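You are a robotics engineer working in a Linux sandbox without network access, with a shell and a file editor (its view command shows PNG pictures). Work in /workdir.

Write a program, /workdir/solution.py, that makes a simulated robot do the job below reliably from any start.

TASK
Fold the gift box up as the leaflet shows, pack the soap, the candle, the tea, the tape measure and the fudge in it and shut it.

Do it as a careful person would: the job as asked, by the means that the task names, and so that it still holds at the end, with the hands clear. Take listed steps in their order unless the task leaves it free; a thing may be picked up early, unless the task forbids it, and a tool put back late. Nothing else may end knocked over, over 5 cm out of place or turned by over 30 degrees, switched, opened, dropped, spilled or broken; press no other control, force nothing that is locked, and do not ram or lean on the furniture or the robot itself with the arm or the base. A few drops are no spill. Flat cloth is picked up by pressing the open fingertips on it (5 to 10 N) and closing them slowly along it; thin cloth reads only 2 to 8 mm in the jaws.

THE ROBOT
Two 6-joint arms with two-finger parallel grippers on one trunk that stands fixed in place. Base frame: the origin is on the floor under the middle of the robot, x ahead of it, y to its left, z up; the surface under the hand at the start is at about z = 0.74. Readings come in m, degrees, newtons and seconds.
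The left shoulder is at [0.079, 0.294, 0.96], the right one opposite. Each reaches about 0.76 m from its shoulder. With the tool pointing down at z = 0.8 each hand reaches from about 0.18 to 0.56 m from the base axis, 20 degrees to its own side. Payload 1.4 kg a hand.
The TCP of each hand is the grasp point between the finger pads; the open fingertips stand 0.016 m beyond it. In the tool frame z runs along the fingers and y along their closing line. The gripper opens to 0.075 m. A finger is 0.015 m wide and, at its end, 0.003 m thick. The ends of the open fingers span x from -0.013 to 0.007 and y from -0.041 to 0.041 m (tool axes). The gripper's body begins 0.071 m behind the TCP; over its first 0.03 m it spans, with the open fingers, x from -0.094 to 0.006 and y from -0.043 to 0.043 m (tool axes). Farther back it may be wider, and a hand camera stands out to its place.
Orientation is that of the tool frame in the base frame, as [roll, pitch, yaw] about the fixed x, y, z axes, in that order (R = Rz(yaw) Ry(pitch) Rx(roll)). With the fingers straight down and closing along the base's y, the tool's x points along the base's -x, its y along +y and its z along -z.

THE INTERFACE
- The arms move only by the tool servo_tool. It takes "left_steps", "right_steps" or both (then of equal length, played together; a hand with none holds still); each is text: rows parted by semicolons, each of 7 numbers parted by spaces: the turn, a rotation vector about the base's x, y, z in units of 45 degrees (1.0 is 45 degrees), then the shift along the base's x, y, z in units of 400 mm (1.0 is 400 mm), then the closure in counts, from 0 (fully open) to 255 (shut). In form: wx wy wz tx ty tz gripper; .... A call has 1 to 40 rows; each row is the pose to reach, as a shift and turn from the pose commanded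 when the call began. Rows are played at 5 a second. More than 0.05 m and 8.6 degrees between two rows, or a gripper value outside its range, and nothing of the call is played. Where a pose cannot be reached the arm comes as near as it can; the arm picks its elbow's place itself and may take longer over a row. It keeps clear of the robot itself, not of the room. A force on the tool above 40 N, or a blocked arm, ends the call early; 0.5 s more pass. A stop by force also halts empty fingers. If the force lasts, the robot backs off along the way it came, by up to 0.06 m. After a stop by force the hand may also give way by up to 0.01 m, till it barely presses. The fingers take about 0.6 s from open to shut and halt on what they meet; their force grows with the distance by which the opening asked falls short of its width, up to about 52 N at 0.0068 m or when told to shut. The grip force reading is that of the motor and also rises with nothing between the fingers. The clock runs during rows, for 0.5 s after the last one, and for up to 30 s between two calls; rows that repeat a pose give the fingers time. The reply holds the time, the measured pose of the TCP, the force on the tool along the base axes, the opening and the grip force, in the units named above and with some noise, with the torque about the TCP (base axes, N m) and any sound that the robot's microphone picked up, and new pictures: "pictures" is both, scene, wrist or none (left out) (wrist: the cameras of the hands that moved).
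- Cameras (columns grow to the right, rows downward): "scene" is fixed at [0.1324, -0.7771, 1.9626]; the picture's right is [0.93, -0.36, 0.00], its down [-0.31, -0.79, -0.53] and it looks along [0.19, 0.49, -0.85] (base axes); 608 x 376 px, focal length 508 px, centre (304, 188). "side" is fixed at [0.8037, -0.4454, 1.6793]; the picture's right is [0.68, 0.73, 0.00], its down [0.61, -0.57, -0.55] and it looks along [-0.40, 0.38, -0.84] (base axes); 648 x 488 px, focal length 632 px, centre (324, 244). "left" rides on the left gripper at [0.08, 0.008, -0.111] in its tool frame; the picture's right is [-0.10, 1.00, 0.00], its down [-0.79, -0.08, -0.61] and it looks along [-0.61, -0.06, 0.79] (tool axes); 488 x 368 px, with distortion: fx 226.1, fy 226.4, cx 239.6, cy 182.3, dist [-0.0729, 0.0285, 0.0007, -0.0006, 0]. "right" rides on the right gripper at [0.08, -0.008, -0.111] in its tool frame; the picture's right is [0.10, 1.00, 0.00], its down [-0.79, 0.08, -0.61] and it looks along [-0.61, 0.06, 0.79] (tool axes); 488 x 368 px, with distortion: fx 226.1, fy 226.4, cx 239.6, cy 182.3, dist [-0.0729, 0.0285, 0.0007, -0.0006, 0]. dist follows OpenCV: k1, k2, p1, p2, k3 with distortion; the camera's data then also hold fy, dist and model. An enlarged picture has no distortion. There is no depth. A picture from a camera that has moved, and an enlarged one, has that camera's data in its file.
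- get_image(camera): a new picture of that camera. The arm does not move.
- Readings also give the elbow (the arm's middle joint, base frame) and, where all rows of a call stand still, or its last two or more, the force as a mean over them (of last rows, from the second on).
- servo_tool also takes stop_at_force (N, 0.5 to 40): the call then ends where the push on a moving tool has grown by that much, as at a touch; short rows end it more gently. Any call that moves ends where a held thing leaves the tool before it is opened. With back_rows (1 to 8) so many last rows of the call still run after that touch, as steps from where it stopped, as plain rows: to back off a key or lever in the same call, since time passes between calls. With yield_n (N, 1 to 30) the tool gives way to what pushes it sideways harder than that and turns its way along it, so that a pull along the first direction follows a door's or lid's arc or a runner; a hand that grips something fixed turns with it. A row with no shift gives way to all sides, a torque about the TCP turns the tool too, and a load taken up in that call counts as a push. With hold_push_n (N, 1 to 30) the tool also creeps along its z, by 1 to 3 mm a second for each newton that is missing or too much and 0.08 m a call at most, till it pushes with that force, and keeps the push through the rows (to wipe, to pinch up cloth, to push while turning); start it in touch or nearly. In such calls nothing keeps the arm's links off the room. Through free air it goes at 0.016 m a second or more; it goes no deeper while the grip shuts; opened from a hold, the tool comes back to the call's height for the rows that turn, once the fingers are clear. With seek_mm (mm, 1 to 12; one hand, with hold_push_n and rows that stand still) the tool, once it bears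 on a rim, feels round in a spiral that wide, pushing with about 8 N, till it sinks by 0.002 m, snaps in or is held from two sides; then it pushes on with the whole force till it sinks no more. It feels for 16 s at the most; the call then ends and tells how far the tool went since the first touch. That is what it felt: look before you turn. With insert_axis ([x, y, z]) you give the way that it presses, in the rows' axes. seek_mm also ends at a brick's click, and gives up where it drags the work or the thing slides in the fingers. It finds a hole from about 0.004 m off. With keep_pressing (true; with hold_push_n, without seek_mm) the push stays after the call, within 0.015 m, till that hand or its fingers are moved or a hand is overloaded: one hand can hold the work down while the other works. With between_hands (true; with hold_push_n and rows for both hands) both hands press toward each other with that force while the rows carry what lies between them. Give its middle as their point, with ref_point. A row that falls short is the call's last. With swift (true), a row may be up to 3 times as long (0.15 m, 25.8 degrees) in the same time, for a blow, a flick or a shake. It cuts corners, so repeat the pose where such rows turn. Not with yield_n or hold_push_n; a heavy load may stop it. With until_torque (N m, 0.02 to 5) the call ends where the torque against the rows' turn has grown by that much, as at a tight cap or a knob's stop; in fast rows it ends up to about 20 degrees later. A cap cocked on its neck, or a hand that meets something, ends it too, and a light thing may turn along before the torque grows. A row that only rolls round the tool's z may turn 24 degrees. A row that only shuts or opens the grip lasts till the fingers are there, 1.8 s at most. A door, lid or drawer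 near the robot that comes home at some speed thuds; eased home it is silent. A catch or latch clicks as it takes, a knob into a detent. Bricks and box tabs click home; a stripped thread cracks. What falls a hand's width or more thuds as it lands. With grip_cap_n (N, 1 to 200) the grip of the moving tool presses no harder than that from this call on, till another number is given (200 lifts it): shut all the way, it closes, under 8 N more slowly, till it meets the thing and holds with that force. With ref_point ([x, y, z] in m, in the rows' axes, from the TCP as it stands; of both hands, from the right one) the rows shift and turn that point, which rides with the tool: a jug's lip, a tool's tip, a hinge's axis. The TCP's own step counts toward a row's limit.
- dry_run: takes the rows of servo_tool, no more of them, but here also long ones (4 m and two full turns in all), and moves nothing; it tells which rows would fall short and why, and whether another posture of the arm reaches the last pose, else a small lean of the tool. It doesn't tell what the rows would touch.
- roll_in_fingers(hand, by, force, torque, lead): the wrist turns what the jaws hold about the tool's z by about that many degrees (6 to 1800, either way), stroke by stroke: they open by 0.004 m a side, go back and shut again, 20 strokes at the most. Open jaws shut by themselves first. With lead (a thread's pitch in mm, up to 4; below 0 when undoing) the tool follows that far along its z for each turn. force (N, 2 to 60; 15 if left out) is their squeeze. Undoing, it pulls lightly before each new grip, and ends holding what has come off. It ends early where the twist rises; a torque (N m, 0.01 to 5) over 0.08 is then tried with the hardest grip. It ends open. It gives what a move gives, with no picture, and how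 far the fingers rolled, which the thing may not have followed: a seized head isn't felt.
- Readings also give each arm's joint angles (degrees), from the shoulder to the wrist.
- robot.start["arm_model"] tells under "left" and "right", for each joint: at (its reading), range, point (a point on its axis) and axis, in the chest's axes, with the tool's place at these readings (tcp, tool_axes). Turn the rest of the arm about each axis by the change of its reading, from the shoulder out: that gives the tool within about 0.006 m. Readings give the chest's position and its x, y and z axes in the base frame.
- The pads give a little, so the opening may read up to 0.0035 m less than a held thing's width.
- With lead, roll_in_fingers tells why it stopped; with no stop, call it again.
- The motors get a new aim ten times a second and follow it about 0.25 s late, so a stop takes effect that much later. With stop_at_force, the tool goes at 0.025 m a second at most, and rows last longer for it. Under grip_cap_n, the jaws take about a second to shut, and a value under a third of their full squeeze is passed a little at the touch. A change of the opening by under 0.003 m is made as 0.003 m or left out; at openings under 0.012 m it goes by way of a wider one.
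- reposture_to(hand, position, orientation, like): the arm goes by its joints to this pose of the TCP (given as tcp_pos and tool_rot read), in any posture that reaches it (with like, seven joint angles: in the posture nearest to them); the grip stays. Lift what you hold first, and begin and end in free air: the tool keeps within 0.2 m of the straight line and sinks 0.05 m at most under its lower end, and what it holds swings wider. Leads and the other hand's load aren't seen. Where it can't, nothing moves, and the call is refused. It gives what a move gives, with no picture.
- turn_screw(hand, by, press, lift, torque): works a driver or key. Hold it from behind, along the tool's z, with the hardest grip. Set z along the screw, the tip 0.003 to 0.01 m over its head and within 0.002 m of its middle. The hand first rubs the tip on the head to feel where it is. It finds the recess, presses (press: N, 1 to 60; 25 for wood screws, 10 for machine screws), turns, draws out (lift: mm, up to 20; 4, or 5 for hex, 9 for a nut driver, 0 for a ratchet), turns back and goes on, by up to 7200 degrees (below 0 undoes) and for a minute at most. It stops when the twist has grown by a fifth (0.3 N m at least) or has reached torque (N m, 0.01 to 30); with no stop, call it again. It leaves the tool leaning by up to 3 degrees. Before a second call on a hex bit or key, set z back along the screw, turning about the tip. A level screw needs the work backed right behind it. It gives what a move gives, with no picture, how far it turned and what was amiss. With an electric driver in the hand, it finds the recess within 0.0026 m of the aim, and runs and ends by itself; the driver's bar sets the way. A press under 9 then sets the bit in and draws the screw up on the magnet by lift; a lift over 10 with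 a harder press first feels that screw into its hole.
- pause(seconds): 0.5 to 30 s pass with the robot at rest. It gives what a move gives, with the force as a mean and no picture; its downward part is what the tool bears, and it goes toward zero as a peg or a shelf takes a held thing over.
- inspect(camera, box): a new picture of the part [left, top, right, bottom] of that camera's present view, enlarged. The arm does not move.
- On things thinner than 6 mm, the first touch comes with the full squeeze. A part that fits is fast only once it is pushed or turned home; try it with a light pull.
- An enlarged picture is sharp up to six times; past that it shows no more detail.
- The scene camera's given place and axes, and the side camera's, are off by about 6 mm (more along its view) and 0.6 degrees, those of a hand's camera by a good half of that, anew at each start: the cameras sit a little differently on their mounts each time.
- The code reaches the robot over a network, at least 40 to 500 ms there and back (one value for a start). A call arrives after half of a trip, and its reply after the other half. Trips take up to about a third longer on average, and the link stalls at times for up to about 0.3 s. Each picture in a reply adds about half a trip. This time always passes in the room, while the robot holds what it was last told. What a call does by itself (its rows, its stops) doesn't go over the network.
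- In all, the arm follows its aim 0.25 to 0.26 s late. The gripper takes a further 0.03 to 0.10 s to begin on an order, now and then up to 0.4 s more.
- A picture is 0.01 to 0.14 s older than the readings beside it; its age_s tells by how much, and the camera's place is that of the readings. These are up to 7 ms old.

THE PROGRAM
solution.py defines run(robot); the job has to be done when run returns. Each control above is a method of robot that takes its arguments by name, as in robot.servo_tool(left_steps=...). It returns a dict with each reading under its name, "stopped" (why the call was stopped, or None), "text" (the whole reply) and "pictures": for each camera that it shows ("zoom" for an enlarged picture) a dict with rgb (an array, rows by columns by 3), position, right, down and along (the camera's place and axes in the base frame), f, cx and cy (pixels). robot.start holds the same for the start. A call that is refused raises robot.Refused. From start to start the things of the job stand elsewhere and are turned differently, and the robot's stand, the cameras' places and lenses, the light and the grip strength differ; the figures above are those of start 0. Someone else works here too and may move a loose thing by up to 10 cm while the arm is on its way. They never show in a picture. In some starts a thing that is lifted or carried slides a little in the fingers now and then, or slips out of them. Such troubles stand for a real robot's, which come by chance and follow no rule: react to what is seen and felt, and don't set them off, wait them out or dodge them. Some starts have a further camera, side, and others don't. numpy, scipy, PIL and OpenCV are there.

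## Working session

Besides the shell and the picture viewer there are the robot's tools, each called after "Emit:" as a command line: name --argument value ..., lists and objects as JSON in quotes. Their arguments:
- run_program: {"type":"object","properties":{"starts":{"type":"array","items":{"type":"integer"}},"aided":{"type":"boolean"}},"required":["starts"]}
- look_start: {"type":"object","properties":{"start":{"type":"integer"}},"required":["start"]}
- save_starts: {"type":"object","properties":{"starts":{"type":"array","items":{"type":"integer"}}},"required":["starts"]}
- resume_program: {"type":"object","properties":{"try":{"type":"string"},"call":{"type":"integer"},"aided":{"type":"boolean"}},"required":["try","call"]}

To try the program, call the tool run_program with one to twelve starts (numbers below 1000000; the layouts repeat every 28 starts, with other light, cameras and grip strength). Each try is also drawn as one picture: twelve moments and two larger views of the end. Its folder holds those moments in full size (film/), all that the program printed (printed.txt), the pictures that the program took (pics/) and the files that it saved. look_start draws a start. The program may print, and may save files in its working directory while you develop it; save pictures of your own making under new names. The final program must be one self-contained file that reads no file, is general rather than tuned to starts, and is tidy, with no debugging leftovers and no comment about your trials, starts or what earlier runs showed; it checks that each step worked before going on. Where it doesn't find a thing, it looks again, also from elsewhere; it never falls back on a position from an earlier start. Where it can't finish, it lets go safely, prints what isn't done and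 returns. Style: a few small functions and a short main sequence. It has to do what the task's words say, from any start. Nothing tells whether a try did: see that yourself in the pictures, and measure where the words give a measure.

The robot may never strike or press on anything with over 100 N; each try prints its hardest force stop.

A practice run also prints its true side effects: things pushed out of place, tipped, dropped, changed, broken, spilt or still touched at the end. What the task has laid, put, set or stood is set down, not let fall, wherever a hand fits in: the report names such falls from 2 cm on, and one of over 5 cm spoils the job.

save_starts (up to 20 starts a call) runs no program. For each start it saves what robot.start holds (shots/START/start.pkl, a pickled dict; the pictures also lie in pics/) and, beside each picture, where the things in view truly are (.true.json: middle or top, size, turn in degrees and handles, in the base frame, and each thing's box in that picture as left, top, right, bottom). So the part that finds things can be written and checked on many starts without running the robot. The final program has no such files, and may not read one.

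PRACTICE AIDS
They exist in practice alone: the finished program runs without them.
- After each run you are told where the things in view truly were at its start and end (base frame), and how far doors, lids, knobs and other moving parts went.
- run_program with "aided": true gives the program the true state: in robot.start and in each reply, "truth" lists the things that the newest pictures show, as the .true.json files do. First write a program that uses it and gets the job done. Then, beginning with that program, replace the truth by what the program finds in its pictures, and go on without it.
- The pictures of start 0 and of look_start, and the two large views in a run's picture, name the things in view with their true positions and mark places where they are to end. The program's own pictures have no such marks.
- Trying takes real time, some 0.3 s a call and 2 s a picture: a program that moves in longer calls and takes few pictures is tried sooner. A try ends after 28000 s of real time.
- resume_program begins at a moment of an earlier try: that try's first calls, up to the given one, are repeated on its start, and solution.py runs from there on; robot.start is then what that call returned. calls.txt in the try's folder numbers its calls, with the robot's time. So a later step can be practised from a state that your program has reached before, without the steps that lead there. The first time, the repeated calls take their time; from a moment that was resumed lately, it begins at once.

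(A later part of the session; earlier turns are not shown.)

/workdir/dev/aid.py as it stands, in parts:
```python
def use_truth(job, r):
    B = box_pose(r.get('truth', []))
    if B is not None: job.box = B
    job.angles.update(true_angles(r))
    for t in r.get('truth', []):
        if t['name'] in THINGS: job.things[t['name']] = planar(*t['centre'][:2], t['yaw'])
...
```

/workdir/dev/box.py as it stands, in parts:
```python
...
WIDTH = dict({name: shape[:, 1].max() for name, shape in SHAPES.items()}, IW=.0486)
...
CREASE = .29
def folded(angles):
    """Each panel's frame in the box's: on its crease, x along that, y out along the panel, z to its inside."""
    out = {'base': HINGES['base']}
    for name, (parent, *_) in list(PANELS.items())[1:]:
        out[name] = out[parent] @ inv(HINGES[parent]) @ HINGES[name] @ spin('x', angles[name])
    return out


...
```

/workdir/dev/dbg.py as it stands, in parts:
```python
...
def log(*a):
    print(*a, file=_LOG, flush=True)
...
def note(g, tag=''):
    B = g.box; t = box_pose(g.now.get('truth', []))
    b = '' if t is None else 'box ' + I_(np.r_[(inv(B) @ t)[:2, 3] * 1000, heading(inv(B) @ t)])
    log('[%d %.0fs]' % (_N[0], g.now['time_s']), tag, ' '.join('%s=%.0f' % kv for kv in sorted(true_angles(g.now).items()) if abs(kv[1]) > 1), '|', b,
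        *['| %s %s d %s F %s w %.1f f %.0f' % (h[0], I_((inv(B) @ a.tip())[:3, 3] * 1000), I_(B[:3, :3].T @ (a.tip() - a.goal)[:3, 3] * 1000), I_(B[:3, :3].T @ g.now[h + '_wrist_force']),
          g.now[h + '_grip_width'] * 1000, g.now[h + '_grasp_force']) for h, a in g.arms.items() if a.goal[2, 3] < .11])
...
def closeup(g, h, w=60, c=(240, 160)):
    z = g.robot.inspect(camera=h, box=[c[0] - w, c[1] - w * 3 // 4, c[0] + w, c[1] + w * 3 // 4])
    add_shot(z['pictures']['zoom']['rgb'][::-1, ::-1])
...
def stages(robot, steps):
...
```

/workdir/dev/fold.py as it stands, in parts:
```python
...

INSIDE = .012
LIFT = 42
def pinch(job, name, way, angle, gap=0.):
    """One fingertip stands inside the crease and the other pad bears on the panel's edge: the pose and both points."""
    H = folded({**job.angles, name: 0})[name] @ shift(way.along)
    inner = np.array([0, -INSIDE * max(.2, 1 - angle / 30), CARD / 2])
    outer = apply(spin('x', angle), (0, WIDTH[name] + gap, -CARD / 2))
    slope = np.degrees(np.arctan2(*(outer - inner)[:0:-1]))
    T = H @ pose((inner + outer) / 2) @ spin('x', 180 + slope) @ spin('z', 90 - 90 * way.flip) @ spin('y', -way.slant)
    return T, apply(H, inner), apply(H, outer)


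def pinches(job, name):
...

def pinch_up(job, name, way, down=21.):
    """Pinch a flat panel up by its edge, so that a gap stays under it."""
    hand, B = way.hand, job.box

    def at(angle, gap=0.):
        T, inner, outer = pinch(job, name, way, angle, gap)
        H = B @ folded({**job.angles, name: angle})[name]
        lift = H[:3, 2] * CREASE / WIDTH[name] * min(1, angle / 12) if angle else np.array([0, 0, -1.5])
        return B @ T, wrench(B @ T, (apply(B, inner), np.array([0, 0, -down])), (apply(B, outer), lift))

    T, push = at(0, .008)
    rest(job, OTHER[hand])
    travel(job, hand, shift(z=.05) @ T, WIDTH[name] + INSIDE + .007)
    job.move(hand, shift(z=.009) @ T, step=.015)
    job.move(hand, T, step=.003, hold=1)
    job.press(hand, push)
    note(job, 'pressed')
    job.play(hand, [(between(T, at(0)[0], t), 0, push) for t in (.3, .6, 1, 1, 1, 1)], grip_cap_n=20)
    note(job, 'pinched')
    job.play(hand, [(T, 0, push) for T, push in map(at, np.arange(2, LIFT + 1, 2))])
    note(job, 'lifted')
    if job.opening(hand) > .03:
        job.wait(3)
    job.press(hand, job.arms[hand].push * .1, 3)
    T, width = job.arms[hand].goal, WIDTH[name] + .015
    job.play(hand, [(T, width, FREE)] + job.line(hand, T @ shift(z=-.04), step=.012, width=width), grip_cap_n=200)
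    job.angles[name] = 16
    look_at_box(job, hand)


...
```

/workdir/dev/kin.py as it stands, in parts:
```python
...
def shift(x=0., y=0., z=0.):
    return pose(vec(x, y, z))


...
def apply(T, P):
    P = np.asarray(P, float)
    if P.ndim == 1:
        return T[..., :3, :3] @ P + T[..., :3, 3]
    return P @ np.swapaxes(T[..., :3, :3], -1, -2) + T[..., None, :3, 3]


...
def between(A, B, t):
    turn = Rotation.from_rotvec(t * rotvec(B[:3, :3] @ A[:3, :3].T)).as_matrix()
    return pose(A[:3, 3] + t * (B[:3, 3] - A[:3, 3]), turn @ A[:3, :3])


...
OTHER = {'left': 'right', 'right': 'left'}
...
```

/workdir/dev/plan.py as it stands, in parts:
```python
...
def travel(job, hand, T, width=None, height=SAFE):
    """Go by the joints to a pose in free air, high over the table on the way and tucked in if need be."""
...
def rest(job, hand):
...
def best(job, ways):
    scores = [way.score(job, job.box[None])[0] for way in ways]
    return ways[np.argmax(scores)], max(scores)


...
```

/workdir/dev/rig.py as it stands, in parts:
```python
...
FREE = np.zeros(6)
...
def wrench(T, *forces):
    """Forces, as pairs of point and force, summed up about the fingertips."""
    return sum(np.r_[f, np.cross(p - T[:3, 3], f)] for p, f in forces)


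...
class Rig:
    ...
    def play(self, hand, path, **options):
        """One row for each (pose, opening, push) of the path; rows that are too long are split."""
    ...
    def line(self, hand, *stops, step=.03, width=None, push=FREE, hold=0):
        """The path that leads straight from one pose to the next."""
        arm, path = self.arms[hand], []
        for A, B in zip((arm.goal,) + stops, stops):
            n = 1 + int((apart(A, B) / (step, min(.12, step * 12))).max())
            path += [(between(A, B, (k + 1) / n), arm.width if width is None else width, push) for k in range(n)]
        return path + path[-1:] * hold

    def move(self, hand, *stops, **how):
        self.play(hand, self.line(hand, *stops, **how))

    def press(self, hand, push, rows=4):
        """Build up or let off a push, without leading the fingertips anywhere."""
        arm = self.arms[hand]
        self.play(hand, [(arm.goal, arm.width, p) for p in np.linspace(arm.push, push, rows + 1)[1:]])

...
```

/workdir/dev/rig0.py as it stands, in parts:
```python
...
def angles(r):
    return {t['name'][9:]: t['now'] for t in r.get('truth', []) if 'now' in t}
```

```bash
cd /workdir && cat dev/pack.py dev/job.py dev/dbg.py dev/aid.py tmp/e.py mk.py dev/fake.py
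```

```text
# ---------------------------------------------------------------- moving the things

LOW_HOLD = .007


def grips(name, slants, skews=(0,), shifts=(0,)):
    """Fingertip poses in a thing's frame, across its narrow side, and how much each is worth less."""
    turn, slant, skew, back = (a.ravel() for a in np.meshgrid(np.arange(0, 360, THINGS[name].alike), slants, skews, shifts))
    G = spin('z', turn) @ shift(-back, 0, LOW_HOLD + abs(slant) * 1e-4) @ spin('z', skew) @ spin('y', -slant) @ DOWN
    return G, abs(slant) * .1 + abs(skew) * .2 + back * 200


def free_of_others(job, name, T, width):
    """Whether the fingers, open so wide, miss the other things."""
    P = apply(T, [(x, y * (width / 2 + .004), 0) for x in (-.015, .006) for y in (1, -1)])
    free = np.ones(T.shape[:-2], bool)
    for other, place in job.things.items():
        if other != name:
            free &= (abs(apply(inv(place), P)[..., :2]) > np.array([THINGS[other].length, THINGS[other].width]) / 2 + .002).any(-1).all(-1)
    return free


def plan_carry(job, name, places, worth, G, cost):
    """The best hand, grip and place to take a thing to, with its score."""
    found = []
    for hand in SIDE:
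        T = job.things[name] @ G
        pick = np.minimum(ease(job, hand, T, .075), ease(job, hand, T @ shift(z=-.05), .075)) - 10 * ~free_of_others(job, name, T, .07)
        for k in np.flatnonzero(pick > 1):
            put = np.minimum(ease(job, hand, places @ G[k], .06), ease(job, hand, shift(z=.06) @ places @ G[k], .06))
            score = np.where(put > 3, np.minimum(np.minimum(put, pick[k]), 12) - cost[k] + worth, -99)
            found.append((score.max(), hand, G[k], places[score.argmax()]))
    return max(found, key=lambda f: f[0], default=(-99, None, None, None))


def pick_up(job, name, hand, G):
    T = job.things[name] @ G
    job.move(hand, T @ shift(z=-.045), step=.02, width=.075)
    job.move(hand, T, step=.01, hold=1)
    job.grip(hand, 0, 7, grip_cap_n=THINGS[name].squeeze)
    note(job, 'picked ' + name)
    return job.opening(hand) > THINGS[name].width - .008


def parking(job, name):
    """Places at the table's ends, and what each is worth."""
    x, y, turn = (a.ravel() for a in np.meshgrid(job.edge + np.arange(.065, .34, .015), [.5, .53, .56], np.arange(-60, 300, 30)))
    y = y * np.sign(job.things[name][1, 3])
    P = planar(x, y, turn)
    free = off_leaflet(job, P[:, :3, 3]) > .1
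    for other, place in job.things.items():
        if other != name and abs(place[1, 3]) > .4:
            free &= norm(P[:, :2, 3] - place[:2, 3]) > .095
    way = np.degrees(np.arctan2(abs(y) - .3, x - .06)) * np.sign(y)
    return P[free], (40 * (abs(y) - .53) - 30 * (x - job.edge) - .05 * abs(wrap(turn - way, 180)))[free]


def park(job, name):
    score, hand, G, place = plan_carry(job, name, *parking(job, name), *grips(name, (-10, 0, 10, 20, 30, 40, 48), (-25, 0, 25), (0, .012)))
    if score < -50:
        raise Trouble('the %s is out of reach' % name)
    rest(job, OTHER[hand])
    travel(job, hand, job.things[name] @ G @ shift(z=-.08), .075)
    if pick_up(job, name, hand, G):
        job.move(hand, shift(z=.03) @ job.arms[hand].goal, step=.015)
        travel(job, hand, shift(z=.03) @ place @ G, height=.04)
        job.move(hand, shift(z=-.001) @ place @ G, step=.008, hold=1)
        job.things[name] = place
    job.grip(hand, .075, 3, grip_cap_n=200)
    job.move(hand, job.arms[hand].goal @ shift(z=-.06), step=.02)
    look_at_box(job, hand)


def clear_table(job):
    for _ in range(10):
        near = [name for name, T in job.things.items() if abs(T[1, 3]) < .485]
        if not near:
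            return
        park(job, max(near, key=lambda name: abs(job.things[name][1, 3])))


class Job(Rig):
    """The robot, and what it knows of the table and all that is on it."""

    def __init__(self, robot):
        super().__init__(robot)
        self.angles = dict.fromkeys(PANELS, 0.)
        self.things = {}


import pickle, base64, time
np.set_printoptions(precision=4, suppress=True, linewidth=170)
_LOG = open('out.txt', 'w')
_N = [0]
def log(*a):
    print(*a, file=_LOG, flush=True)
def box_pose(truth):
    b = [t for t in truth if t['name'] == 'gift box']
    return planar(*b[0]['centre'][:2], b[0]['yaw']) if b else None
def short(n):
    return ''.join(w[0] for w in n.split()).upper() if n not in ('lid',) else 'LID'
def true_angles(r):
    return {short(t['name'][9:]): round(t['now'], 1) for t in r.get('truth', []) if 'now' in t}
def cal8(g):
    x = np.array([0.01322, 0.00102, -0.00486, 0.0014, -0.02191, 0.00088, -0.01167, 0.00363, 0.00643, 0.0281, 0.00969, -0.00982, -0.00143, -0.00138, -0.01006, -0.0001, 0.00406, 0.00419, -0.01617, 0.00846, 0.00167, 0.05641, 0.02362, 0.02681, -0.0016, -0.00121, 0.00245, -0.00284, 0.00526, 0.0042])
    for h, k in (('left', 6), ('right', 18)):
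        a = g.arms[h]
        a.stand = pose((0, 0, .22)) @ twist(x[:6]) @ pose((0, 0, -.96)); a.offset = x[k:k + 6]; a.goal = a.tip()
I_ = lambda v: ','.join('%.0f' % x for x in v)
def note(g, tag=''):
    B = g.box; t = box_pose(g.now.get('truth', []))
    b = '' if t is None else 'box ' + I_(np.r_[(inv(B) @ t)[:2, 3] * 1000, heading(inv(B) @ t)])
    log('[%d %.0fs]' % (_N[0], g.now['time_s']), tag, ' '.join('%s=%.0f' % kv for kv in sorted(true_angles(g.now).items()) if abs(kv[1]) > 1), '|', b,
        *['| %s %s d %s F %s w %.1f f %.0f' % (h[0], I_((inv(B) @ a.tip())[:3, 3] * 1000), I_(B[:3, :3].T @ (a.tip() - a.goal)[:3, 3] * 1000), I_(B[:3, :3].T @ g.now[h + '_wrist_force']),
          g.now[h + '_grip_width'] * 1000, g.now[h + '_grasp_force']) for h, a in g.arms.items() if a.goal[2, 3] < .11])
_SH = []
def closeup(g, h, w=60, c=(240, 160)):
    z = g.robot.inspect(camera=h, box=[c[0] - w, c[1] - w * 3 // 4, c[0] + w, c[1] + w * 3 // 4])
    add_shot(z['pictures']['zoom']['rgb'][::-1, ::-1])
def fixed_view(g, cam='side', at=(0, 0, .02), w=70):
    p = g.robot.start['pictures'].get(cam) or g.robot.get_image(camera=cam)['pictures'][cam]
    X = np.array([p['right'], p['down'], p['along']]) @ (apply(g.box, at) + (0, 0, .74) - p['position'])
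    c = (p['cx'] + p['f'] * X[0] / X[2], p['cy'] + p['f'] * X[1] / X[2])
    z = g.robot.inspect(camera=cam, box=[int(v) for v in (c[0] - w, c[1] - w * 3 // 4, c[0] + w, c[1] + w * 3 // 4)])
    add_shot(z['pictures']['zoom']['rgb']); return z
def add_shot(im, n=4):
    im = cv2.resize(np.ascontiguousarray(im), (400, 300), interpolation=cv2.INTER_AREA)
    im = (255 * (im / 255.) ** .7).astype(np.uint8).copy()
    cv2.putText(im, str(len(_SH)), (4, 16), 0, .6, (255, 255, 0), 2)
    _SH.append(im); S = _SH + [0 * im] * (-len(_SH) % n)
    cv2.imwrite('sheet.png', np.vstack([np.hstack(S[i:i + n]) for i in range(0, len(S), n)])[..., ::-1])
class Counted:
    def __init__(self, robot):
        self.robot, self.start, self.Refused = robot, robot.start, robot.Refused
    def __getattr__(self, name):
        def call(**k):
            _N[0] += 1
            r = getattr(self.robot, name)(**k)
            for l in r.get('text', '').split('\n'):
                if not l.startswith(('time_s', 'left_', 'right_', 'chest', 'left joints', 'right joints', 'truth', 'stops so far')) and l.strip() and name in ('servo_tool', 'pause'): log('  NOTE', _N[0], l[:200])
            return r
        return call
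def checkpoint(g, name):
    d = {k: v for k, v in g.__dict__.items() if k not in ('robot', 'now', 'arms', 'pics')}
    pickle.dump((_N[0], d, {h: a.__dict__ for h, a in g.arms.items()}), open('cp_%s.pkl' % name, 'wb'))
    log('CHECKPOINT', name, _N[0])
def restore(g, blob):
    _N[0], d, arms = pickle.loads(base64.b64decode(blob))
    g.__dict__.update(d)
    for h, a in arms.items(): g.arms[h].__dict__.update(a)
def stages(robot, steps):
    r = Counted(robot)
    if RESUME and 'left_joint angles' not in r.start: r.start = r.pause(seconds=.5); extra = 1
    else: extra = 0
    g = Job(r)
    if RESUME:
        restore(g, RESUME[1]); _N[0] += extra; steps = steps[[n for n, _ in steps].index(RESUME[0]) + 1:]
    try:
        for name, step in steps:
            step(g); checkpoint(g, name)
    except Trouble as e:
        log('TROUBLE', e); note(g)


def use_truth(job, r):
    B = box_pose(r.get('truth', []))
    if B is not None: job.box = B
    job.angles.update(true_angles(r))
    for t in r.get('truth', []):
        if t['name'] in THINGS: job.things[t['name']] = planar(*t['centre'][:2], t['yaw'])
def look_at_box(job, hand):
    r = job.robot.servo_tool(**{hand + '_steps': '0 0 0 0 0 0 %d' % round(255 * (1 - job.arms[hand].width / .075))}, pictures='both')
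    job.take(r); note(job, 'look'); use_truth(job, r)
def aided_start(job):
    cal8(job); use_truth(job, job.robot.start)
    job.edge, job.half_table, job.leaflet, job.leaflet_half = .255, .6, planar(.68, -.12, -95), .22
    job.square = 180 if abs(heading(job.box)) > 90 else 0
    job.front = 'left' if job.square else 'right'
def run(robot):
    stages(robot, [('start', aided_start), ('clear', clear_table), ('RS', lambda j: fold_up(j, 'RS', 'LS')), ('LS', lambda j: fold_up(j, 'LS')), ('ears', fold_ears)])
import sys, glob, base64, pickle
parts = open('/workdir/parts.txt').read().split()
src = ''.join(open('/workdir/' + p).read() for p in parts)
res = None
if len(sys.argv) > 2:
    f = glob.glob('/workdir/runs/%s*/cp_%s.pkl' % (sys.argv[1], sys.argv[2]))[0]
    b = open(f, 'rb').read(); res = (sys.argv[2], base64.b64encode(b).decode())
    print('resume', f.split('/')[3], 'call', pickle.loads(b)[0])
open('/workdir/solution.py', 'w').write(src + '\nRESUME = %r\n' % (res,))
"""Kinematic stand-in for dry checks: python3 dev/fake.py START"""
import sys, pickle, json, glob, os, runpy, numpy as np
sys.path.insert(0, '/workdir/dev')
from kin import *
class Fake:
    class Refused(Exception): pass
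    def __init__(self, n):
        self.start = pickle.load(open('/workdir/shots/%d/start.pkl' % n, 'rb'))
        tr = {t['name']: t for f in glob.glob('/workdir/shots/%d/pics/*.true.json' % n) for t in json.load(open(f))['things']}
        self.now = dict(self.start); self.start['truth'] = list(tr.values())
        self.T = {h: fk(h, joints(h, self.start)) for h in SIDE}; self.calls = 0
    def servo_tool(self, **k):
        self.calls += 1
        r = dict(self.now, stopped=None, text='')
        for h in SIDE:
            if h + '_steps' in k:
                rows = np.array([x.split() for x in k[h + '_steps'].split(';')], float)
                for x in rows:
                    T = pose(self.T[h][:3, 3] + .4 * x[3:6], Rotation.from_rotvec(x[:3] * np.pi / 4).as_matrix() @ self.T[h][:3, :3])
                    if leeway(ik(h, T)) < .01: print('call', self.calls, h, 'leeway', round(leeway(ik(h, T)), 1), T[:3, 3].round(3), np.degrees(ik(h, T)).round())
                self.T[h] = T; q = np.degrees(ik(h, T)); s = SIDE[h]
                r[h + '_joint angles'] = [-s * q[0], q[1], 0, q[2] + 90, q[3] + 90, s * q[4] + 90, s * q[5]]
                r[h + '_grip_width'] = max(.05 if k.get("grip_cap_n", 99) < 25 else .003, .075 * (1 - rows[-1, 6] / 255)); r['time_s'] += .2 * len(rows) + .8
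        self.now = r
        return r
    def inspect(self, **k): return {'pictures': {'zoom': self.start['pictures']['left']}}
    def get_image(self, camera): return {'pictures': {camera: self.start['pictures'][camera]}}
    def pause(self, seconds): self.now['time_s'] += seconds; return dict(self.now)
if __name__ == '__main__':
    os.makedirs('/tmp/fk', exist_ok=True); os.chdir('/tmp/fk')
    f = Fake(int(sys.argv[1]))
    runpy.run_path('/workdir/solution.py')['run'](f)
    print('ok', f.calls)
```

```bash
cd /workdir && cat tmp/e_pinch2.py; cat runs/028_start8/out.txt | cut -c1-220 | head -70; ls runs/028_start8
```

```text
def pinch_pose(H, L, d, f, theta, gap=0):
    i, o = np.array([0, -d, .0015]), bend(theta)[:3, :3] @ (0, L + gap, -.0015)
    y = (o - i) / np.linalg.norm(o - i)
    return H @ pose((i + o) / 2, axes((0, y[2], -y[1]), (f, 0, 0))), apply(H, i), apply(H, o)


def pinch_lift(g, h, B, key, d=.006, N=20, P=24, top=40, table=.25, rate=2):
    arm, L = g.arms[h], WIDTH[key] - .003 * (key == 'IW')
    score, along, f = max((min(arm.margin(pinch_pose(hinge(B, {}, key, a), L, d, f, t)[0]) for t in (0, top)) - 100 * abs(a), a, f) for a in (np.arange(-.04, .041, .01) if key != 'IW' else (0,)) for f in (1, -1))
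    H = hinge(B, {}, key, along)
    log('---', key, d, N, P, table, rate, 'score', score, along, f)
    if score < 0: return
    at = lambda t, gap=0: pinch_pose(H, L, d, f, t, gap)
    T, i, o = at(0, .008)
    up = lambda z: pose((0, 0, z)) @ T
    g.move(**{h: up(.08)}, grip=closure(L + d + .007)); g.move(**{h: up(.01)}, step=.02); g.move(**{h: up(0)}, step=.003, hold=1)
    g.press(h, wrench(T, (i, np.array([0, 0, -P + 2])), (o, np.array([0, 0, -2])))); state(g, B, 'pressed', h[0])
    T, i, o = at(0)
    g.play(h, [(between(arm.goal, T, t), arm.push) for t in (.3, .6, 1, 1, 1, 1)], grip=255, grip_cap_n=N); state(g, B, 'pinched', h[0])
    a0 = 0
    for a1 in (12, 24, top):
        path = []
        for a in np.arange(a0 + rate, a1 + 1, rate):
            T, i, o = at(a)
            n = (H @ bend(a))[:3, 2]
            path.append((T, wrench(T, (i, np.array([0, 0, -P]) - H[:3, 1] * table * (P - 7) * min(1, a / 6)), (o, n * .27 / L * min(1, a / 12)))))
        g.play(h, path, pictures='wrist'); a0 = a1; state(g, B, '  up %d' % a1, h[0])
        if a1 == 24: closeup(g, h, 80)
        if angles(g.now).get(key, 0) < 4: break
    else:
        g.take(g.robot.pause(seconds=3))
    g.press(h, (0, 0, -3), rows=3, hold=0)
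    g.play(h, [(T, arm.push), (pose((0, 0, .01)) @ T, np.zeros(6))], grip=closure(.06), grip_cap_n=200)
    g.move(**{h: pose((0, 0, .08)) @ T}, pictures='both'); state(g, B, 'off', h[0])
    return angles(g.now).get(key, 0) > 8


def grasp_turn(g, h, H, L, B, t0=30, phi=15, f=1, top=152):
    def at(theta, r, side=0):
        t, p = np.radians(theta), np.radians(phi)
        d, n = np.array([0, np.cos(t), np.sin(t)]), np.array([0, -np.sin(t), np.cos(t)])
        return H @ pose(r * d + side * n, axes(-d * np.cos(p) - np.array([f * np.sin(p), 0, 0]), (f, 0, 0)))
    w = .03
    t = np.radians(t0)
    lower = lambda y: H @ pose((0, y + (-np.sin(t)) * w / 2, .002 + np.cos(t) * w / 2)) @ pose(R=(inv(H) @ at(t0, 0))[:3, :3])
    g.move(**{h: pose((0, 0, .04)) @ lower(L + .015)}, grip=closure(w)); g.move(**{h: lower(L + .015)}, step=.01, hold=1); state(g, B, 'before', h[0]); closeup(g, h, 80)
    g.move(**{h: lower(.024)}, step=.006, hold=1); state(g, B, 'in', h[0]); closeup(g, h, 80)
    for ww in (.02, .012, .006):
        g.move(**{h: at(t0, .016, (ww - .003) / 2 * .5)}, grip=closure(ww), step=.006)
    g.move(**{h: at(t0, .016)}, grip=255, hold=3, pictures='wrist'); state(g, B, 'grasped', h[0]); closeup(g, h, 80)
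    for a0, a1 in ((t0, 60), (60, 90), (90, 120), (120, top)):
        g.move(**{h: [at(a, .016) for a in np.linspace(a0, a1, 7)[1:]]}, hold=1, pictures='both'); state(g, B, 'turn %d' % a1, h[0]); log('torque', H[:3, :3].T @ g.now[h + '_wrist_torque'])
    g.take(g.robot.pause(seconds=8)); state(g, B, 'held', h[0]); log('torque', H[:3, :3].T @ g.now[h + '_wrist_torque']); closeup(g, h, 80)
    g.move(**{h: [at(a, .016) for a in np.linspace(top, 92, 10)[1:]]}, hold=1)
    g.move(**{h: at(92, .016)}, grip=closure(.04), hold=2); g.move(**{h: at(92, .1)}, pictures='both'); state(g, B, 'done', h[0])


def run(robot):
    g = Rig(robot); cal8(g)
    B = box_pose(robot.start['truth'])
    for h, key in (('left', 'LS'), ('left', 'RS'), ('left', 'IW'), ('right', 'LLW'), ('right', 'RLW'), ('right', 'LF')):
        ok = pinch_lift(g, h, B, key)
        B = box_pose(g.now['truth'])
    if ok:
        grasp_turn(g, 'right', hinge(B, {}, 'LF'), .0404, B)
CHECKPOINT start 0
[5 16s] picked tape measure  | box 0,0,-0 | r 123,372,5 d 3,3,-2 F -0,1,-0 w 0.3 f 0
[8 20s] look  | box 0,0,-0 | r 122,373,67 d 3,4,0 F -0,-1,-1 w 74.9 f 0
[12 28s] picked tape measure  | box 0,0,-0 | r 168,432,4 d 4,3,-3 F -1,-1,5 w 47.7 f 14
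[18 39s] look  | box 0,0,-0 | r 25,565,67 d 2,3,1 F 0,-1,-1 w 74.6 f 0
[23 58s] picked candle  | box 0,0,-0 | l -20,-262,5 d 0,4,-2 F -0,-1,3 w 52.8 f 9
[29 69s] look  | box 0,0,-0 | l 36,-568,69 d 1,-1,3 F 1,-1,-1 w 74.6 f 0
[33 80s] picked soap  | box 0,0,-0 | l 75,-257,3 d 1,1,-4 F 1,-1,3 w 44.8 f 15
[39 90s] look  | box 0,0,-0 | l -51,-560,67 d 3,-4,1 F 0,0,-2 w 74.9 f 0
[43 103s] picked tea  | box 0,0,-0 | l -146,-224,2 d 0,1,-6 F 0,-1,3 w 47.0 f 12
[49 116s] look  | box 0,0,-0 | l -132,-543,68 d 2,-1,2 F 1,0,-2 w 74.9 f 0
CHECKPOINT clear 49
[49 116s] spot [ 0.439 -0.119] 120 score 11.1 (here -99.0)  | box 0,0,-0 | l -132,-543,68 d 2,-1,2 F 1,0,-2 w 74.9 f 0
[54 132s] pressed  | box 0,0,-0 | r 3,327,-3 d 3,-5,-5 F -2,-4,25 w 59.2 f 0
[55 134s] pinched  | box 0,0,1 | r 1,332,-2 d 1,4,-4 F -2,-0,17 w 41.3 f 6
[56 139s] lifted  | box -0,5,-0 | r 0,313,-1 d 0,-15,-16 F 1,1,12 w 0.3 f 0
[59 143s] look  | box -1,3,-0 | r 1,304,48 d 1,-0,1 F -0,-0,-2 w 55.0 f 0
[63 152s] pressed  | box 0,0,-0 | r 1,332,-5 d 1,1,-7 F -0,-3,24 w 58.9 f 0
[64 154s] pinched  | box 0,2,-0 | r 0,331,-4 d 0,3,-6 F -3,3,18 w 53.8 f 16
[65 159s] lifted  | box -0,6,-0 | r -1,311,-1 d -1,-17,-17 F 1,2,12 w 0.0 f 32
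[68 162s] look  | box -1,4,-0 | r -1,305,47 d -1,0,-1 F -1,0,-2 w 55.4 f 0
[72 171s] pressed  | box 0,0,-0 | r 1,335,-5 d 1,3,-7 F -3,-1,24 w 58.9 f 0
[73 173s] pinched  | box 0,3,-0 | r -0,333,-4 d -0,5,-5 F -2,3,19 w 51.5 f 16
[74 178s] lifted  | box -0,5,-0 | r -2,314,-2 d -2,-14,-17 F 1,2,12 w 0.0 f 41
[77 182s] look  | box 0,4,-0 | r 1,304,47 d 1,-0,-0 F -0,-1,-1 w 55.4 f 0
[81 191s] pressed  | box 0,0,-0 | r 2,332,-5 d 2,0,-7 F -3,-1,24 w 59.2 f 0
[82 193s] pinched  | box -1,2,-0 | r 1,331,-4 d 1,3,-5 F -1,2,17 w 53.4 f 17
[83 198s] lifted  | box -1,3,-0 | r -1,309,-2 d -1,-19,-17 F 1,1,12 w 0.0 f 13
[86 202s] look  | box -1,3,-0 | r -0,304,49 d -0,-0,2 F 1,-0,-2 w 55.0 f 0
[90 211s] pressed  | box 0,0,-0 | r 1,333,-4 d 1,2,-6 F -2,-2,24 w 59.2 f 0
[91 212s] pinched  | box 0,3,-0 | r 1,332,-4 d 1,4,-5 F -2,2,18 w 52.8 f 16
[92 217s] lifted  | box -0,5,-0 | r -1,312,-2 d -1,-16,-17 F 1,2,11 w 0.0 f 0
[95 221s] look  | box -1,4,-0 | r 1,305,47 d 1,0,-1 F 0,-0,-1 w 54.7 f 0
[99 230s] pressed  | box 0,0,-0 | r 2,335,-5 d 2,3,-6 F -1,-1,23 w 59.5 f 0
[100 232s] pinched  | box 0,3,-0 | r 2,332,-4 d 2,5,-6 F -4,3,18 w 51.2 f 16
[101 237s] lifted  | box -0,5,-0 | r 0,313,-1 d 0,-15,-17 F -0,3,12 w 0.0 f 14
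[104 241s] look  | box -1,4,-0 | r 0,305,49 d 0,0,2 F 1,0,-1 w 55.0 f 0
[109 256s] pressed  | box 0,0,-0 | l 8,-171,-2 d 8,-1,-4 F 0,1,25 w 67.8 f 0
[110 258s] pinched  | box -0,-1,-0 | l 5,-168,-2 d 5,-2,-3 F 2,-1,24 w 61.1 f 16
[111 263s] lifted IW=35 WT=7 | box -0,-1,-0 | l 5,-163,15 d 5,2,-3 F 2,-4,17 w 43.2 f 16
[115 270s] look IW=16 | box -0,-1,-0 | l 9,-139,49 d 2,2,-1 F 2,-2,1 w 63.7 f 0
TROUBLE found no place for the box that suits the next step
[115 270s]  IW=16 | box 0,0,-0 | l 10,-138,49 d 2,2,-1 F 2,-2,1 w 63.7 f 0
calls.txt
cp_clear.pkl
cp_start.pkl
film
film.png
out.txt
pics
printed.txt
solution.py
```

View /workdir/start0/pics/000_scene.png

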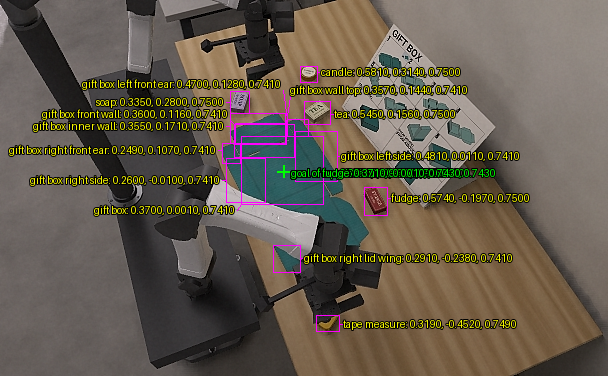

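```bash
cd /workdir && cp tmp/e.py tmp/e_main.py && cat > tmp/e.py <<'EOF'
def trial(job, name, way, d=.012, down=21., outer=1.5, inward=0., N=20, top=10, rate=2, shot=False):
    global INSIDE
    INSIDE = d
    hand, B = way.hand, job.box
    def at(angle, gap=0.):
        T, i, o = pinch(job, name, way, angle, gap)
        H = B @ folded({**job.angles, name: angle})[name]
        H0 = B @ folded({**job.angles, name: 0})[name]
        lift = H[:3, 2] * CREASE / WIDTH[name] * min(1, angle / 12) if angle else np.array([0, 0, -outer])
        f = np.array([0, 0, -down]) - H0[:3, 1] * inward * min(1, angle / 6) if angle else np.array([0, 0, -(22.5 - outer)])
        return B @ T, wrench(B @ T, (apply(B, i), f), (apply(B, o), lift))
    log('---', name, 'd', d, 'down', down, 'outer', outer, 'inward', inward, 'N', N, 'rate', rate)
    T, push = at(0, .008)
    travel(job, hand, shift(z=.05) @ T, WIDTH[name] + INSIDE + .007, height=.03)
    job.move(hand, shift(z=.009) @ T, step=.015)
    job.move(hand, T, step=.003, hold=1)
    job.press(hand, push)
    job.play(hand, [(between(T, at(0)[0], t), 0, push) for t in (.3, .6, 1, 1, 1, 1)], grip_cap_n=N)
    note(job, 'pinched')
    if shot: closeup(job, hand, 80)
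    job.play(hand, [(T, 0, push) for T, push in map(at, np.arange(rate, top + 1, rate))], pictures='wrist')
    note(job, 'lifted')
    if shot: closeup(job, hand, 80)
    job.press(hand, job.arms[hand].push * .1, 3)
    T, width = job.arms[hand].goal, WIDTH[name] + .02
    job.play(hand, [(T, width, FREE)] + job.line(hand, T @ shift(z=-.04), step=.012, width=width), grip_cap_n=200, pictures='wrist')
    use_truth(job, job.now); job.angles[name] = 0
def exp(job):
    way, score = best(job, pinches(job, 'LF'))
    log(way.hand, way.along, way.flip, way.slant, score)
    rest(job, OTHER[way.hand])
    trial(job, 'LF', way, shot=True)
    trial(job, 'LF', way, outer=6, shot=True)
    trial(job, 'LF', way, inward=4)
    trial(job, 'LF', way, d=.006)
    trial(job, 'LF', way, d=.006, outer=6, inward=4, down=24, shot=True)
    trial(job, 'LF', way, outer=6, N=14)
    trial(job, 'LF', way, outer=6, rate=5)
    trial(job, 'LF', way, outer=10, shot=True)
def run(robot):
    stages(robot, [('start', aided_start), ('clear', clear_table), ('exp', exp)])
EOF
python3 mk.py 028 clear
```

```text
resume 028_start8 call 49
```

Emit:
resume_program --try "runs/028_start8" --call 49 --aided true

```text
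start 8: the program ran to its end; ended at 226 s after 73 calls; force stops 0; side effects: none; picture: runs/029_start8/film.png
truly, at the start (base frame, m): gift box middle [0.424, 0.001, 0.741], turned -173.0 degrees; soap middle [0.319, 0.248, 0.75], turned 177.0 degrees; gift box inside top [0.424, -0.001, 0.743], turned -173.0 degrees; candle middle [0.412, 0.268, 0.75], turned 73.0 degrees; tea middle [0.542, 0.242, 0.75], turned -84.0 degrees; tape measure middle [0.35, -0.38, 0.749], turned 42.0 degrees; fudge middle [0.391, -0.501, 0.75], turned 57.0 degrees; gift box right lid wing middle [0.353, -0.241, 0.741], turned to 0.0 degrees (shut 90.0, open 0.0); gift box right back ear middle [0.329, -0.128, 0.741], turned to 0.0 degrees (shut 90.0, open 0.0); gift box lid middle [0.453, -0.224, 0.741], turned to 0.0 degrees (shut 90.0, open 0.0); gift box back wall middle [0.439, -0.114, 0.741], turned to -0.0 degrees (shut 90.0, open 0.0); gift box right side middle [0.313, -0.013, 0.741], turned to 0.0 degrees (shut 90.0, open 0.0); gift box lid flap middle [0.467, -0.33, 0.741], turned to 0.0 degrees (shut 90.0, open 0.0); gift box left lid wing middle [0.554, -0.214, 0.741], turned to 0.0 degrees (shut 90.0, open 0.0); gift box left back ear middle [0.549, -0.099, 0.741], turned to 0.0 degrees (shut 90.0, open 0.0); gift box left side middle [0.534, 0.016, 0.741], turned to 0.0 degrees (shut 90.0, open 0.0)
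truly, at the end (base frame, m): gift box middle [0.422, 0.026, 0.742], turned -173.0 degrees; soap middle [0.402, 0.567, 0.75], turned -150.0 degrees; gift box inside top [0.422, 0.024, 0.743], turned -173.0 degrees; candle middle [0.313, 0.562, 0.75], turned 29.0 degrees; tea middle [0.493, 0.563, 0.75], turned 31.0 degrees; tape measure middle [0.47, -0.558, 0.749], turned -31.0 degrees; fudge middle [0.391, -0.501, 0.75], turned 57.0 degrees; gift box lid flap middle [0.463, -0.305, 0.742], turned to 0.2 degrees (shut 90.0, open 0.0); gift box lid middle [0.45, -0.2, 0.741], turned to 0.0 degrees (shut 90.0, open 0.0); gift box left lid wing middle [0.551, -0.19, 0.742], turned to 0.3 degrees (shut 90.0, open 0.0); gift box right lid wing middle [0.35, -0.216, 0.742], turned to 0.4 degrees (shut 90.0, open 0.0); gift box back wall middle [0.436, -0.09, 0.742], turned to -0.0 degrees (shut 90.0, open 0.0); gift box left back ear middle [0.546, -0.075, 0.742], turned to 0.2 degrees (shut 90.0, open 0.0); gift box right back ear middle [0.326, -0.103, 0.742], turned to 0.0 degrees (shut 90.0, open 0.0); gift box left side middle [0.532, 0.04, 0.742], turned to 0.1 degrees (shut 90.0, open 0.0); gift box right side middle [0.311, 0.012, 0.742], turned to 0.1 degrees (shut 90.0, open 0.0)
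truly, parts that move: gift box right lid wing turns from 90 (shut) to 0 (open) degrees: 0 at the start, 0 to 0.4 on the way, 0.4 at the end; gift box right back ear turns from 90 (shut) to 0 (open) degrees: 0 at the start, 0 to 0 on the way, 0 at the end; gift box lid turns from 90 (shut) to 0 (open) degrees: 0 at the start, 0 to 0.1 on the way, 0 at the end; gift box back wall turns from 90 (shut) to 0 (open) degrees: -0 at the start, -0.2 to -0 on the way, -0 at the end; gift box right side turns from 90 (shut) to 0 (open) degrees: 0 at the start, 0 to 0.1 on the way, 0.1 at the end; gift box lid flap turns from 90 (shut) to 0 (open) degrees: 0 at the start, -0.5 to 11.5 on the way, 0.2 at the end; gift box left lid wing turns from 90 (shut) to 0 (open) degrees: 0 at the start, 0 to 0.3 on the way, 0.3 at the end; gift box left back ear turns from 90 (shut) to 0 (open) degrees: 0 at the start, 0 to 0.2 on the way, 0.2 at the end
```

```bash
cd /workdir && cat $(ls -d runs/*|tail -1)/out.txt; ls -d runs/*|tail -1
```

```text
right 0.0 1 0 17.0
--- LF d 0.012 down 21.0 outer 1.5 inward 0.0 N 20 rate 2
[55 130s] pinched  | box 0,1,1 | r -0,330,-4 d -0,2,-5 F -2,1,18 w 55.7 f 17
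[57 133s] lifted  | box 0,1,-0 | r -1,328,2 d -1,-2,-3 F -3,-0,9 w 32.0 f 0
--- LF d 0.012 down 21.0 outer 6 inward 0.0 N 20 rate 2
[65 144s] pinched  | box 0,3,-0 | r 1,332,-4 d 1,4,-5 F -1,3,16 w 53.4 f 16
[67 146s] lifted  | box 0,2,-0 | r -1,331,2 d -1,2,-3 F -2,0,11 w 37.4 f 0
--- LF d 0.012 down 21.0 outer 1.5 inward 4 N 20 rate 2
[75 158s] pinched  | box -1,3,-0 | r 3,332,-3 d 3,5,-5 F -2,2,18 w 52.5 f 16
[76 160s] lifted LF=8 | box -0,-3,-0 | r 1,330,2 d 1,1,-3 F -2,4,11 w 38.4 f 8
--- LF d 0.006 down 21.0 outer 1.5 inward 0.0 N 20 rate 2
[83 171s] pinched  | box 0,2,-0 | r 1,335,-5 d 1,4,-6 F -2,1,24 w 46.7 f 16
[84 172s] lifted  | box 0,0,-0 | r 0,334,1 d 0,3,-4 F -1,0,10 w 39.0 f 0
--- LF d 0.006 down 24 outer 6 inward 4 N 20 rate 2
[91 183s] pinched  | box 0,3,-0 | r -0,335,-5 d -0,4,-6 F -1,2,24 w 46.7 f 16
[93 185s] lifted LF=12 | box 0,3,-0 | r -0,334,1 d -0,2,-4 F -2,5,11 w 41.6 f 10
--- LF d 0.012 down 21.0 outer 6 inward 0.0 N 14 rate 2
[101 196s] pinched  | box -1,3,-0 | r 1,332,-5 d 1,4,-6 F -2,2,24 w 52.8 f 14
[102 198s] lifted LF=11 | box -1,3,-0 | r 1,331,2 d 1,2,-3 F -2,1,12 w 52.2 f 11
--- LF d 0.012 down 21.0 outer 6 inward 0.0 N 20 rate 5
[109 209s] pinched  | box -1,3,-0 | r 0,332,-5 d 0,4,-6 F -1,3,24 w 51.8 f 17
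[110 210s] lifted LF=10 | box -1,2,-0 | r -0,332,2 d -0,2,-3 F -3,2,10 w 48.6 f 6
--- LF d 0.012 down 21.0 outer 10 inward 0.0 N 20 rate 2
[117 221s] pinched  | box 0,3,-0 | r 1,332,-4 d 1,4,-6 F -1,3,24 w 51.8 f 16
[119 223s] lifted LF=11 | box 0,3,-0 | r 1,334,2 d 1,5,-3 F -3,1,12 w 45.4 f 9
CHECKPOINT exp 122
runs/029_start8
```

View /workdir/runs/029_start8/sheet.png

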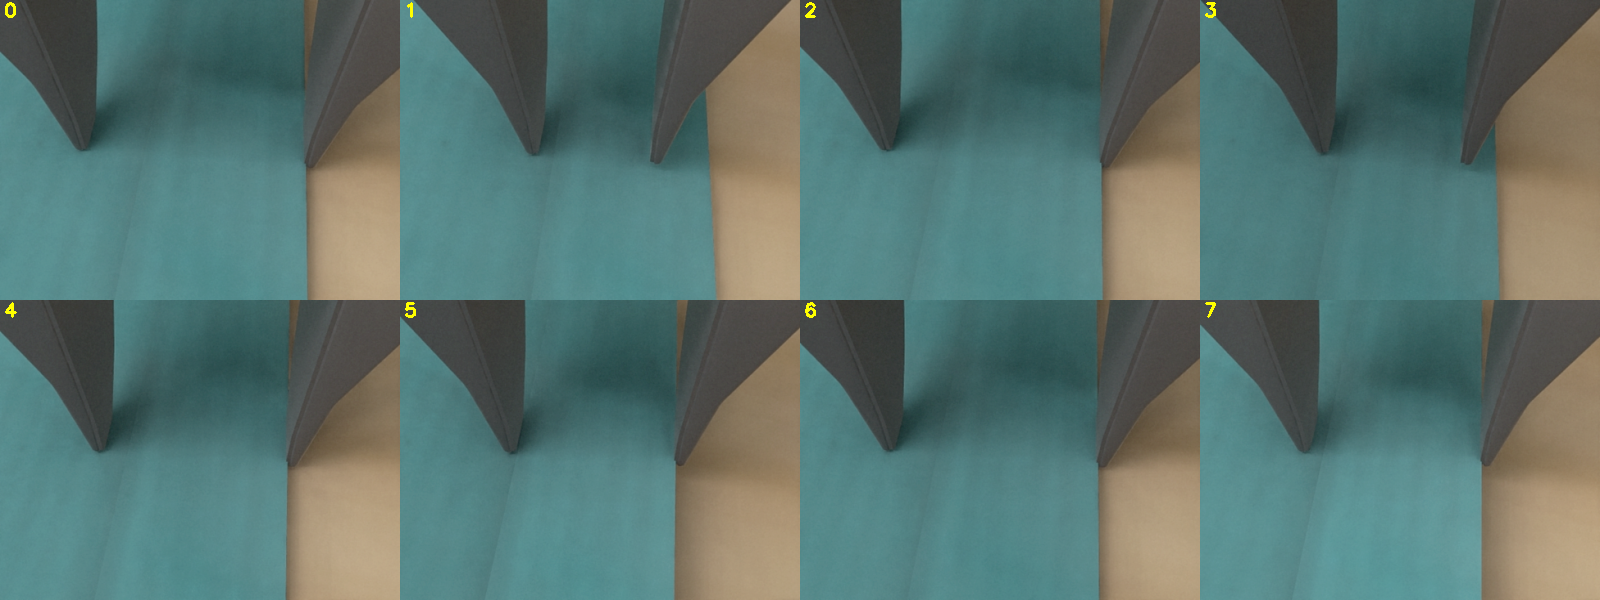

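```bash
cd /workdir && python3 - <<'EOF'
s = open('tmp/e.py').read()
s = s.replace("f = np.array([0, 0, -down]) - H0[:3, 1] * inward * min(1, angle / 6) if angle else np.array([0, 0, -(22.5 - outer)])",
              "f = np.array([0, 0, -down - lift[2]]) - H0[:3, 1] * inward * min(1, angle / 6)")
a, b = s.index("    trial(job, 'LF', way, shot=True)"), s.index('def run')
s = s[:a] + """    for k in (dict(N=20), dict(N=16), dict(N=20, inward=3), dict(N=16, inward=3), dict(N=24, inward=3), dict(N=20, inward=5, d=.008), dict(N=18, inward=3, down=18), dict(N=18, inward=3, outer=10), dict(N=12, inward=3), dict(N=18, inward=3, rate=4)):
        trial(job, 'LF', way, **{**dict(down=23, outer=6, top=12), **k})
""" + s[b:]
open('tmp/e.py', 'w').write(s)
EOF
python3 mk.py 028 clear
```

```text
resume 028_start8 call 49
```

Emit:
resume_program --try "runs/028_start8" --call 49 --aided true

```text
start 8: the program ran to its end; ended at 253 s after 81 calls; force stops 0; side effects: none; picture: runs/030_start8/film.png
truly, at the start (base frame, m): gift box middle [0.424, 0.001, 0.741], turned -173.0 degrees; soap middle [0.319, 0.248, 0.75], turned 177.0 degrees; gift box inside top [0.424, -0.001, 0.743], turned -173.0 degrees; candle middle [0.412, 0.268, 0.75], turned 73.0 degrees; tea middle [0.542, 0.242, 0.75], turned -84.0 degrees; tape measure middle [0.35, -0.38, 0.749], turned 42.0 degrees; fudge middle [0.391, -0.501, 0.75], turned 57.0 degrees; gift box right lid wing middle [0.353, -0.241, 0.741], turned to 0.0 degrees (shut 90.0, open 0.0); gift box right back ear middle [0.329, -0.128, 0.741], turned to 0.0 degrees (shut 90.0, open 0.0); gift box lid middle [0.453, -0.224, 0.741], turned to 0.0 degrees (shut 90.0, open 0.0); gift box back wall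 middle [0.439, -0.114, 0.741], turned to -0.0 degrees (shut 90.0, open 0.0); gift box right side middle [0.313, -0.013, 0.741], turned to 0.0 degrees (shut 90.0, open 0.0); gift box lid flap middle [0.467, -0.33, 0.741], turned to 0.0 degrees (shut 90.0, open 0.0); gift box left lid wing middle [0.554, -0.214, 0.741], turned to 0.0 degrees (shut 90.0, open 0.0); gift box left back ear middle [0.549, -0.099, 0.741], turned to 0.0 degrees (shut 90.0, open 0.0); gift box left side middle [0.534, 0.016, 0.741], turned to 0.0 degrees (shut 90.0, open 0.0)
truly, at the end (base frame, m): gift box middle [0.42, 0.021, 0.742], turned -172.0 degrees; soap middle [0.402, 0.567, 0.75], turned -150.0 degrees; gift box inside top [0.42, 0.02, 0.743], turned -172.0 degrees; candle middle [0.313, 0.562, 0.75], turned 29.0 degrees; tea middle [0.493, 0.563, 0.75], turned 31.0 degrees; tape measure middle [0.47, -0.558, 0.749], turned -31.0 degrees; fudge middle [0.391, -0.501, 0.75], turned 57.0 degrees; gift box lid flap middle [0.466, -0.309, 0.742], turned to 0.0 degrees (shut 90.0, open 0.0); gift box lid middle [0.451, -0.204, 0.741], turned to 0.0 degrees (shut 90.0, open 0.0); gift box left lid wing middle [0.552, -0.193, 0.742], turned to 0.2 degrees (shut 90.0, open 0.0); gift box right lid wing middle [0.352, -0.221, 0.742], turned to 0.1 degrees (shut 90.0, open 0.0); gift box back wall middle [0.436, -0.094, 0.742], turned to -0.0 degrees (shut 90.0, open 0.0); gift box left back ear middle [0.546, -0.078, 0.742], turned to 0.0 degrees (shut 90.0, open 0.0); gift box right back ear middle [0.326, -0.109, 0.742], turned to 0.0 degrees (shut 90.0, open 0.0); gift box left side middle [0.53, 0.037, 0.742], turned to 0.0 degrees (shut 90.0, open 0.0); gift box right side middle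 [0.31, 0.006, 0.742], turned to 0.0 degrees (shut 90.0, open 0.0)
truly, parts that move: gift box right lid wing turns from 90 (shut) to 0 (open) degrees: 0 at the start, 0 to 0.1 on the way, 0.1 at the end; gift box right back ear turns from 90 (shut) to 0 (open) degrees: 0 at the start, 0 to 0 on the way, 0 at the end; gift box lid turns from 90 (shut) to 0 (open) degrees: 0 at the start, 0 to 0.2 on the way, 0 at the end; gift box back wall turns from 90 (shut) to 0 (open) degrees: -0 at the start, -0.2 to -0 on the way, -0 at the end; gift box right side turns from 90 (shut) to 0 (open) degrees: 0 at the start, 0 to 0 on the way, 0 at the end; gift box lid flap turns from 90 (shut) to 0 (open) degrees: 0 at the start, -0.5 to 13.5 on the way, 0 at the end; gift box left lid wing turns from 90 (shut) to 0 (open) degrees: 0 at the start, 0 to 0.2 on the way, 0.2 at the end; gift box left back ear turns from 90 (shut) to 0 (open) degrees: 0 at the start, 0 to 0 on the way, 0 at the end
```

```bash
cd /workdir && cat $(ls -d runs/*|tail -1)/out.txt; ls -d runs/*|tail -1
```

```text
right 0.0 1 0 17.0
--- LF d 0.012 down 23 outer 6 inward 0.0 N 20 rate 2
[55 130s] pinched  | box 0,2,1 | r -0,329,-4 d -0,1,-5 F -2,2,18 w 55.0 f 15
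[56 132s] lifted LF=14 | box 0,2,1 | r -0,328,1 d -0,-2,-5 F -3,1,18 w 53.8 f 15
--- LF d 0.012 down 23 outer 6 inward 0.0 N 16 rate 2
[63 143s] pinched  | box 0,3,-0 | r -0,332,-4 d -0,5,-5 F -2,3,18 w 52.5 f 14
[64 145s] lifted LF=13 | box 0,3,-0 | r 0,330,1 d 0,0,-4 F -2,1,18 w 51.8 f 11
--- LF d 0.012 down 23 outer 6 inward 3 N 20 rate 2
[71 156s] pinched  | box -1,3,-0 | r 3,332,-4 d 3,4,-5 F -1,2,16 w 52.5 f 17
[72 158s] lifted LF=13 | box -1,3,-0 | r 3,328,1 d 3,-2,-5 F -3,4,18 w 51.8 f 16
--- LF d 0.012 down 23 outer 6 inward 3 N 16 rate 2
[79 169s] pinched  | box 0,3,0 | r 1,333,-3 d 1,5,-5 F -3,3,17 w 52.5 f 10
[80 171s] lifted LF=13 | box 0,3,0 | r 1,329,0 d 1,-1,-5 F -2,4,18 w 51.8 f 14
--- LF d 0.012 down 23 outer 6 inward 3 N 24 rate 2
[87 182s] pinched LF=3 | box 0,3,0 | r -0,336,-3 d -0,9,-5 F -2,3,17 w 42.9 f 13
[88 184s] lifted LF=12 | box 0,3,0 | r -1,335,1 d -1,5,-5 F -3,4,19 w 37.8 f 20
--- LF d 0.008 down 23 outer 6 inward 5 N 20 rate 2
[95 195s] pinched  | box 0,3,0 | r 1,335,-4 d 1,5,-5 F -2,3,18 w 47.0 f 16
[96 198s] lifted LF=13 | box 0,3,0 | r 1,331,1 d 1,-1,-5 F -2,6,18 w 46.4 f 16
--- LF d 0.012 down 18 outer 6 inward 3 N 18 rate 2
[103 208s] pinched  | box -1,2,0 | r 1,332,-2 d 1,4,-4 F -1,4,15 w 49.0 f 14
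[104 210s] lifted LF=12 | box -1,2,0 | r 0,334,2 d 0,4,-4 F -2,5,14 w 38.7 f 9
--- LF d 0.012 down 23 outer 10 inward 3 N 18 rate 2
[111 221s] pinched  | box 0,3,0 | r 1,332,-4 d 1,4,-5 F -2,3,19 w 50.2 f 15
[112 223s] lifted LF=13 | box 0,3,0 | r 1,329,1 d 1,-1,-5 F -2,4,19 w 49.6 f 14
--- LF d 0.012 down 23 outer 6 inward 3 N 12 rate 2
[119 234s] pinched  | box 0,3,0 | r -1,332,-4 d -1,4,-5 F -1,2,17 w 51.5 f 14
[120 236s] lifted LF=13 | box 0,3,0 | r -1,329,1 d -1,-1,-5 F -2,5,19 w 50.9 f 11
--- LF d 0.012 down 23 outer 6 inward 3 N 18 rate 4
[127 247s] pinched  | box 0,3,0 | r 1,332,-3 d 1,4,-5 F -1,3,18 w 51.2 f 15
[128 249s] lifted LF=13 | box 0,3,0 | r 0,329,1 d 0,-1,-4 F -1,4,18 w 50.6 f 16
CHECKPOINT exp 130
runs/030_start8
```

```bash
cd /workdir && python3 - <<'EOF'
s = open('dev/fold.py').read()
s = s.replace("INSIDE = .012", "INSIDE = .01")
s = s.replace("def pinch_up(job, name, way, down=21.):", "def pinch_up(job, name, way):")
s = s.replace("""        lift = H[:3, 2] * CREASE / WIDTH[name] * min(1, angle / 12) if angle else np.array([0, 0, -1.5])
        return B @ T, wrench(B @ T, (apply(B, inner), np.array([0, 0, -down])), (apply(B, outer), lift))
""", """        lift = H[:3, 2] * CREASE / WIDTH[name] * min(1, angle / 12) if angle else np.array([0, 0, -7.])
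        stand = np.r_[-2 * min(1, angle / 6) * H[:2, 1], min(23, 28 - angle / 4) * -1 - lift[2]]
        return B @ T, wrench(B @ T, (apply(B, inner), stand), (apply(B, outer), lift))
""")
s = s.replace("(1 - angle / 30)", "(1 - angle / 30)").replace("max(.2, 1 - angle / 30)", "np.clip(1.5 - angle / 30, .2, 1)")
s = s.replace("grip_cap_n=20)", "grip_cap_n=18)").replace("np.arange(2, LIFT + 1, 2)", "np.arange(3, LIFT + 1, 3)")
s = s.replace("    note(job, 'pressed')\n", "")
open('dev/fold.py', 'w').write(s)
EOF
cp tmp/e_main.py tmp/e.py; python3 mk.py 028 clear
```

```text
resume 028_start8 call 49
```

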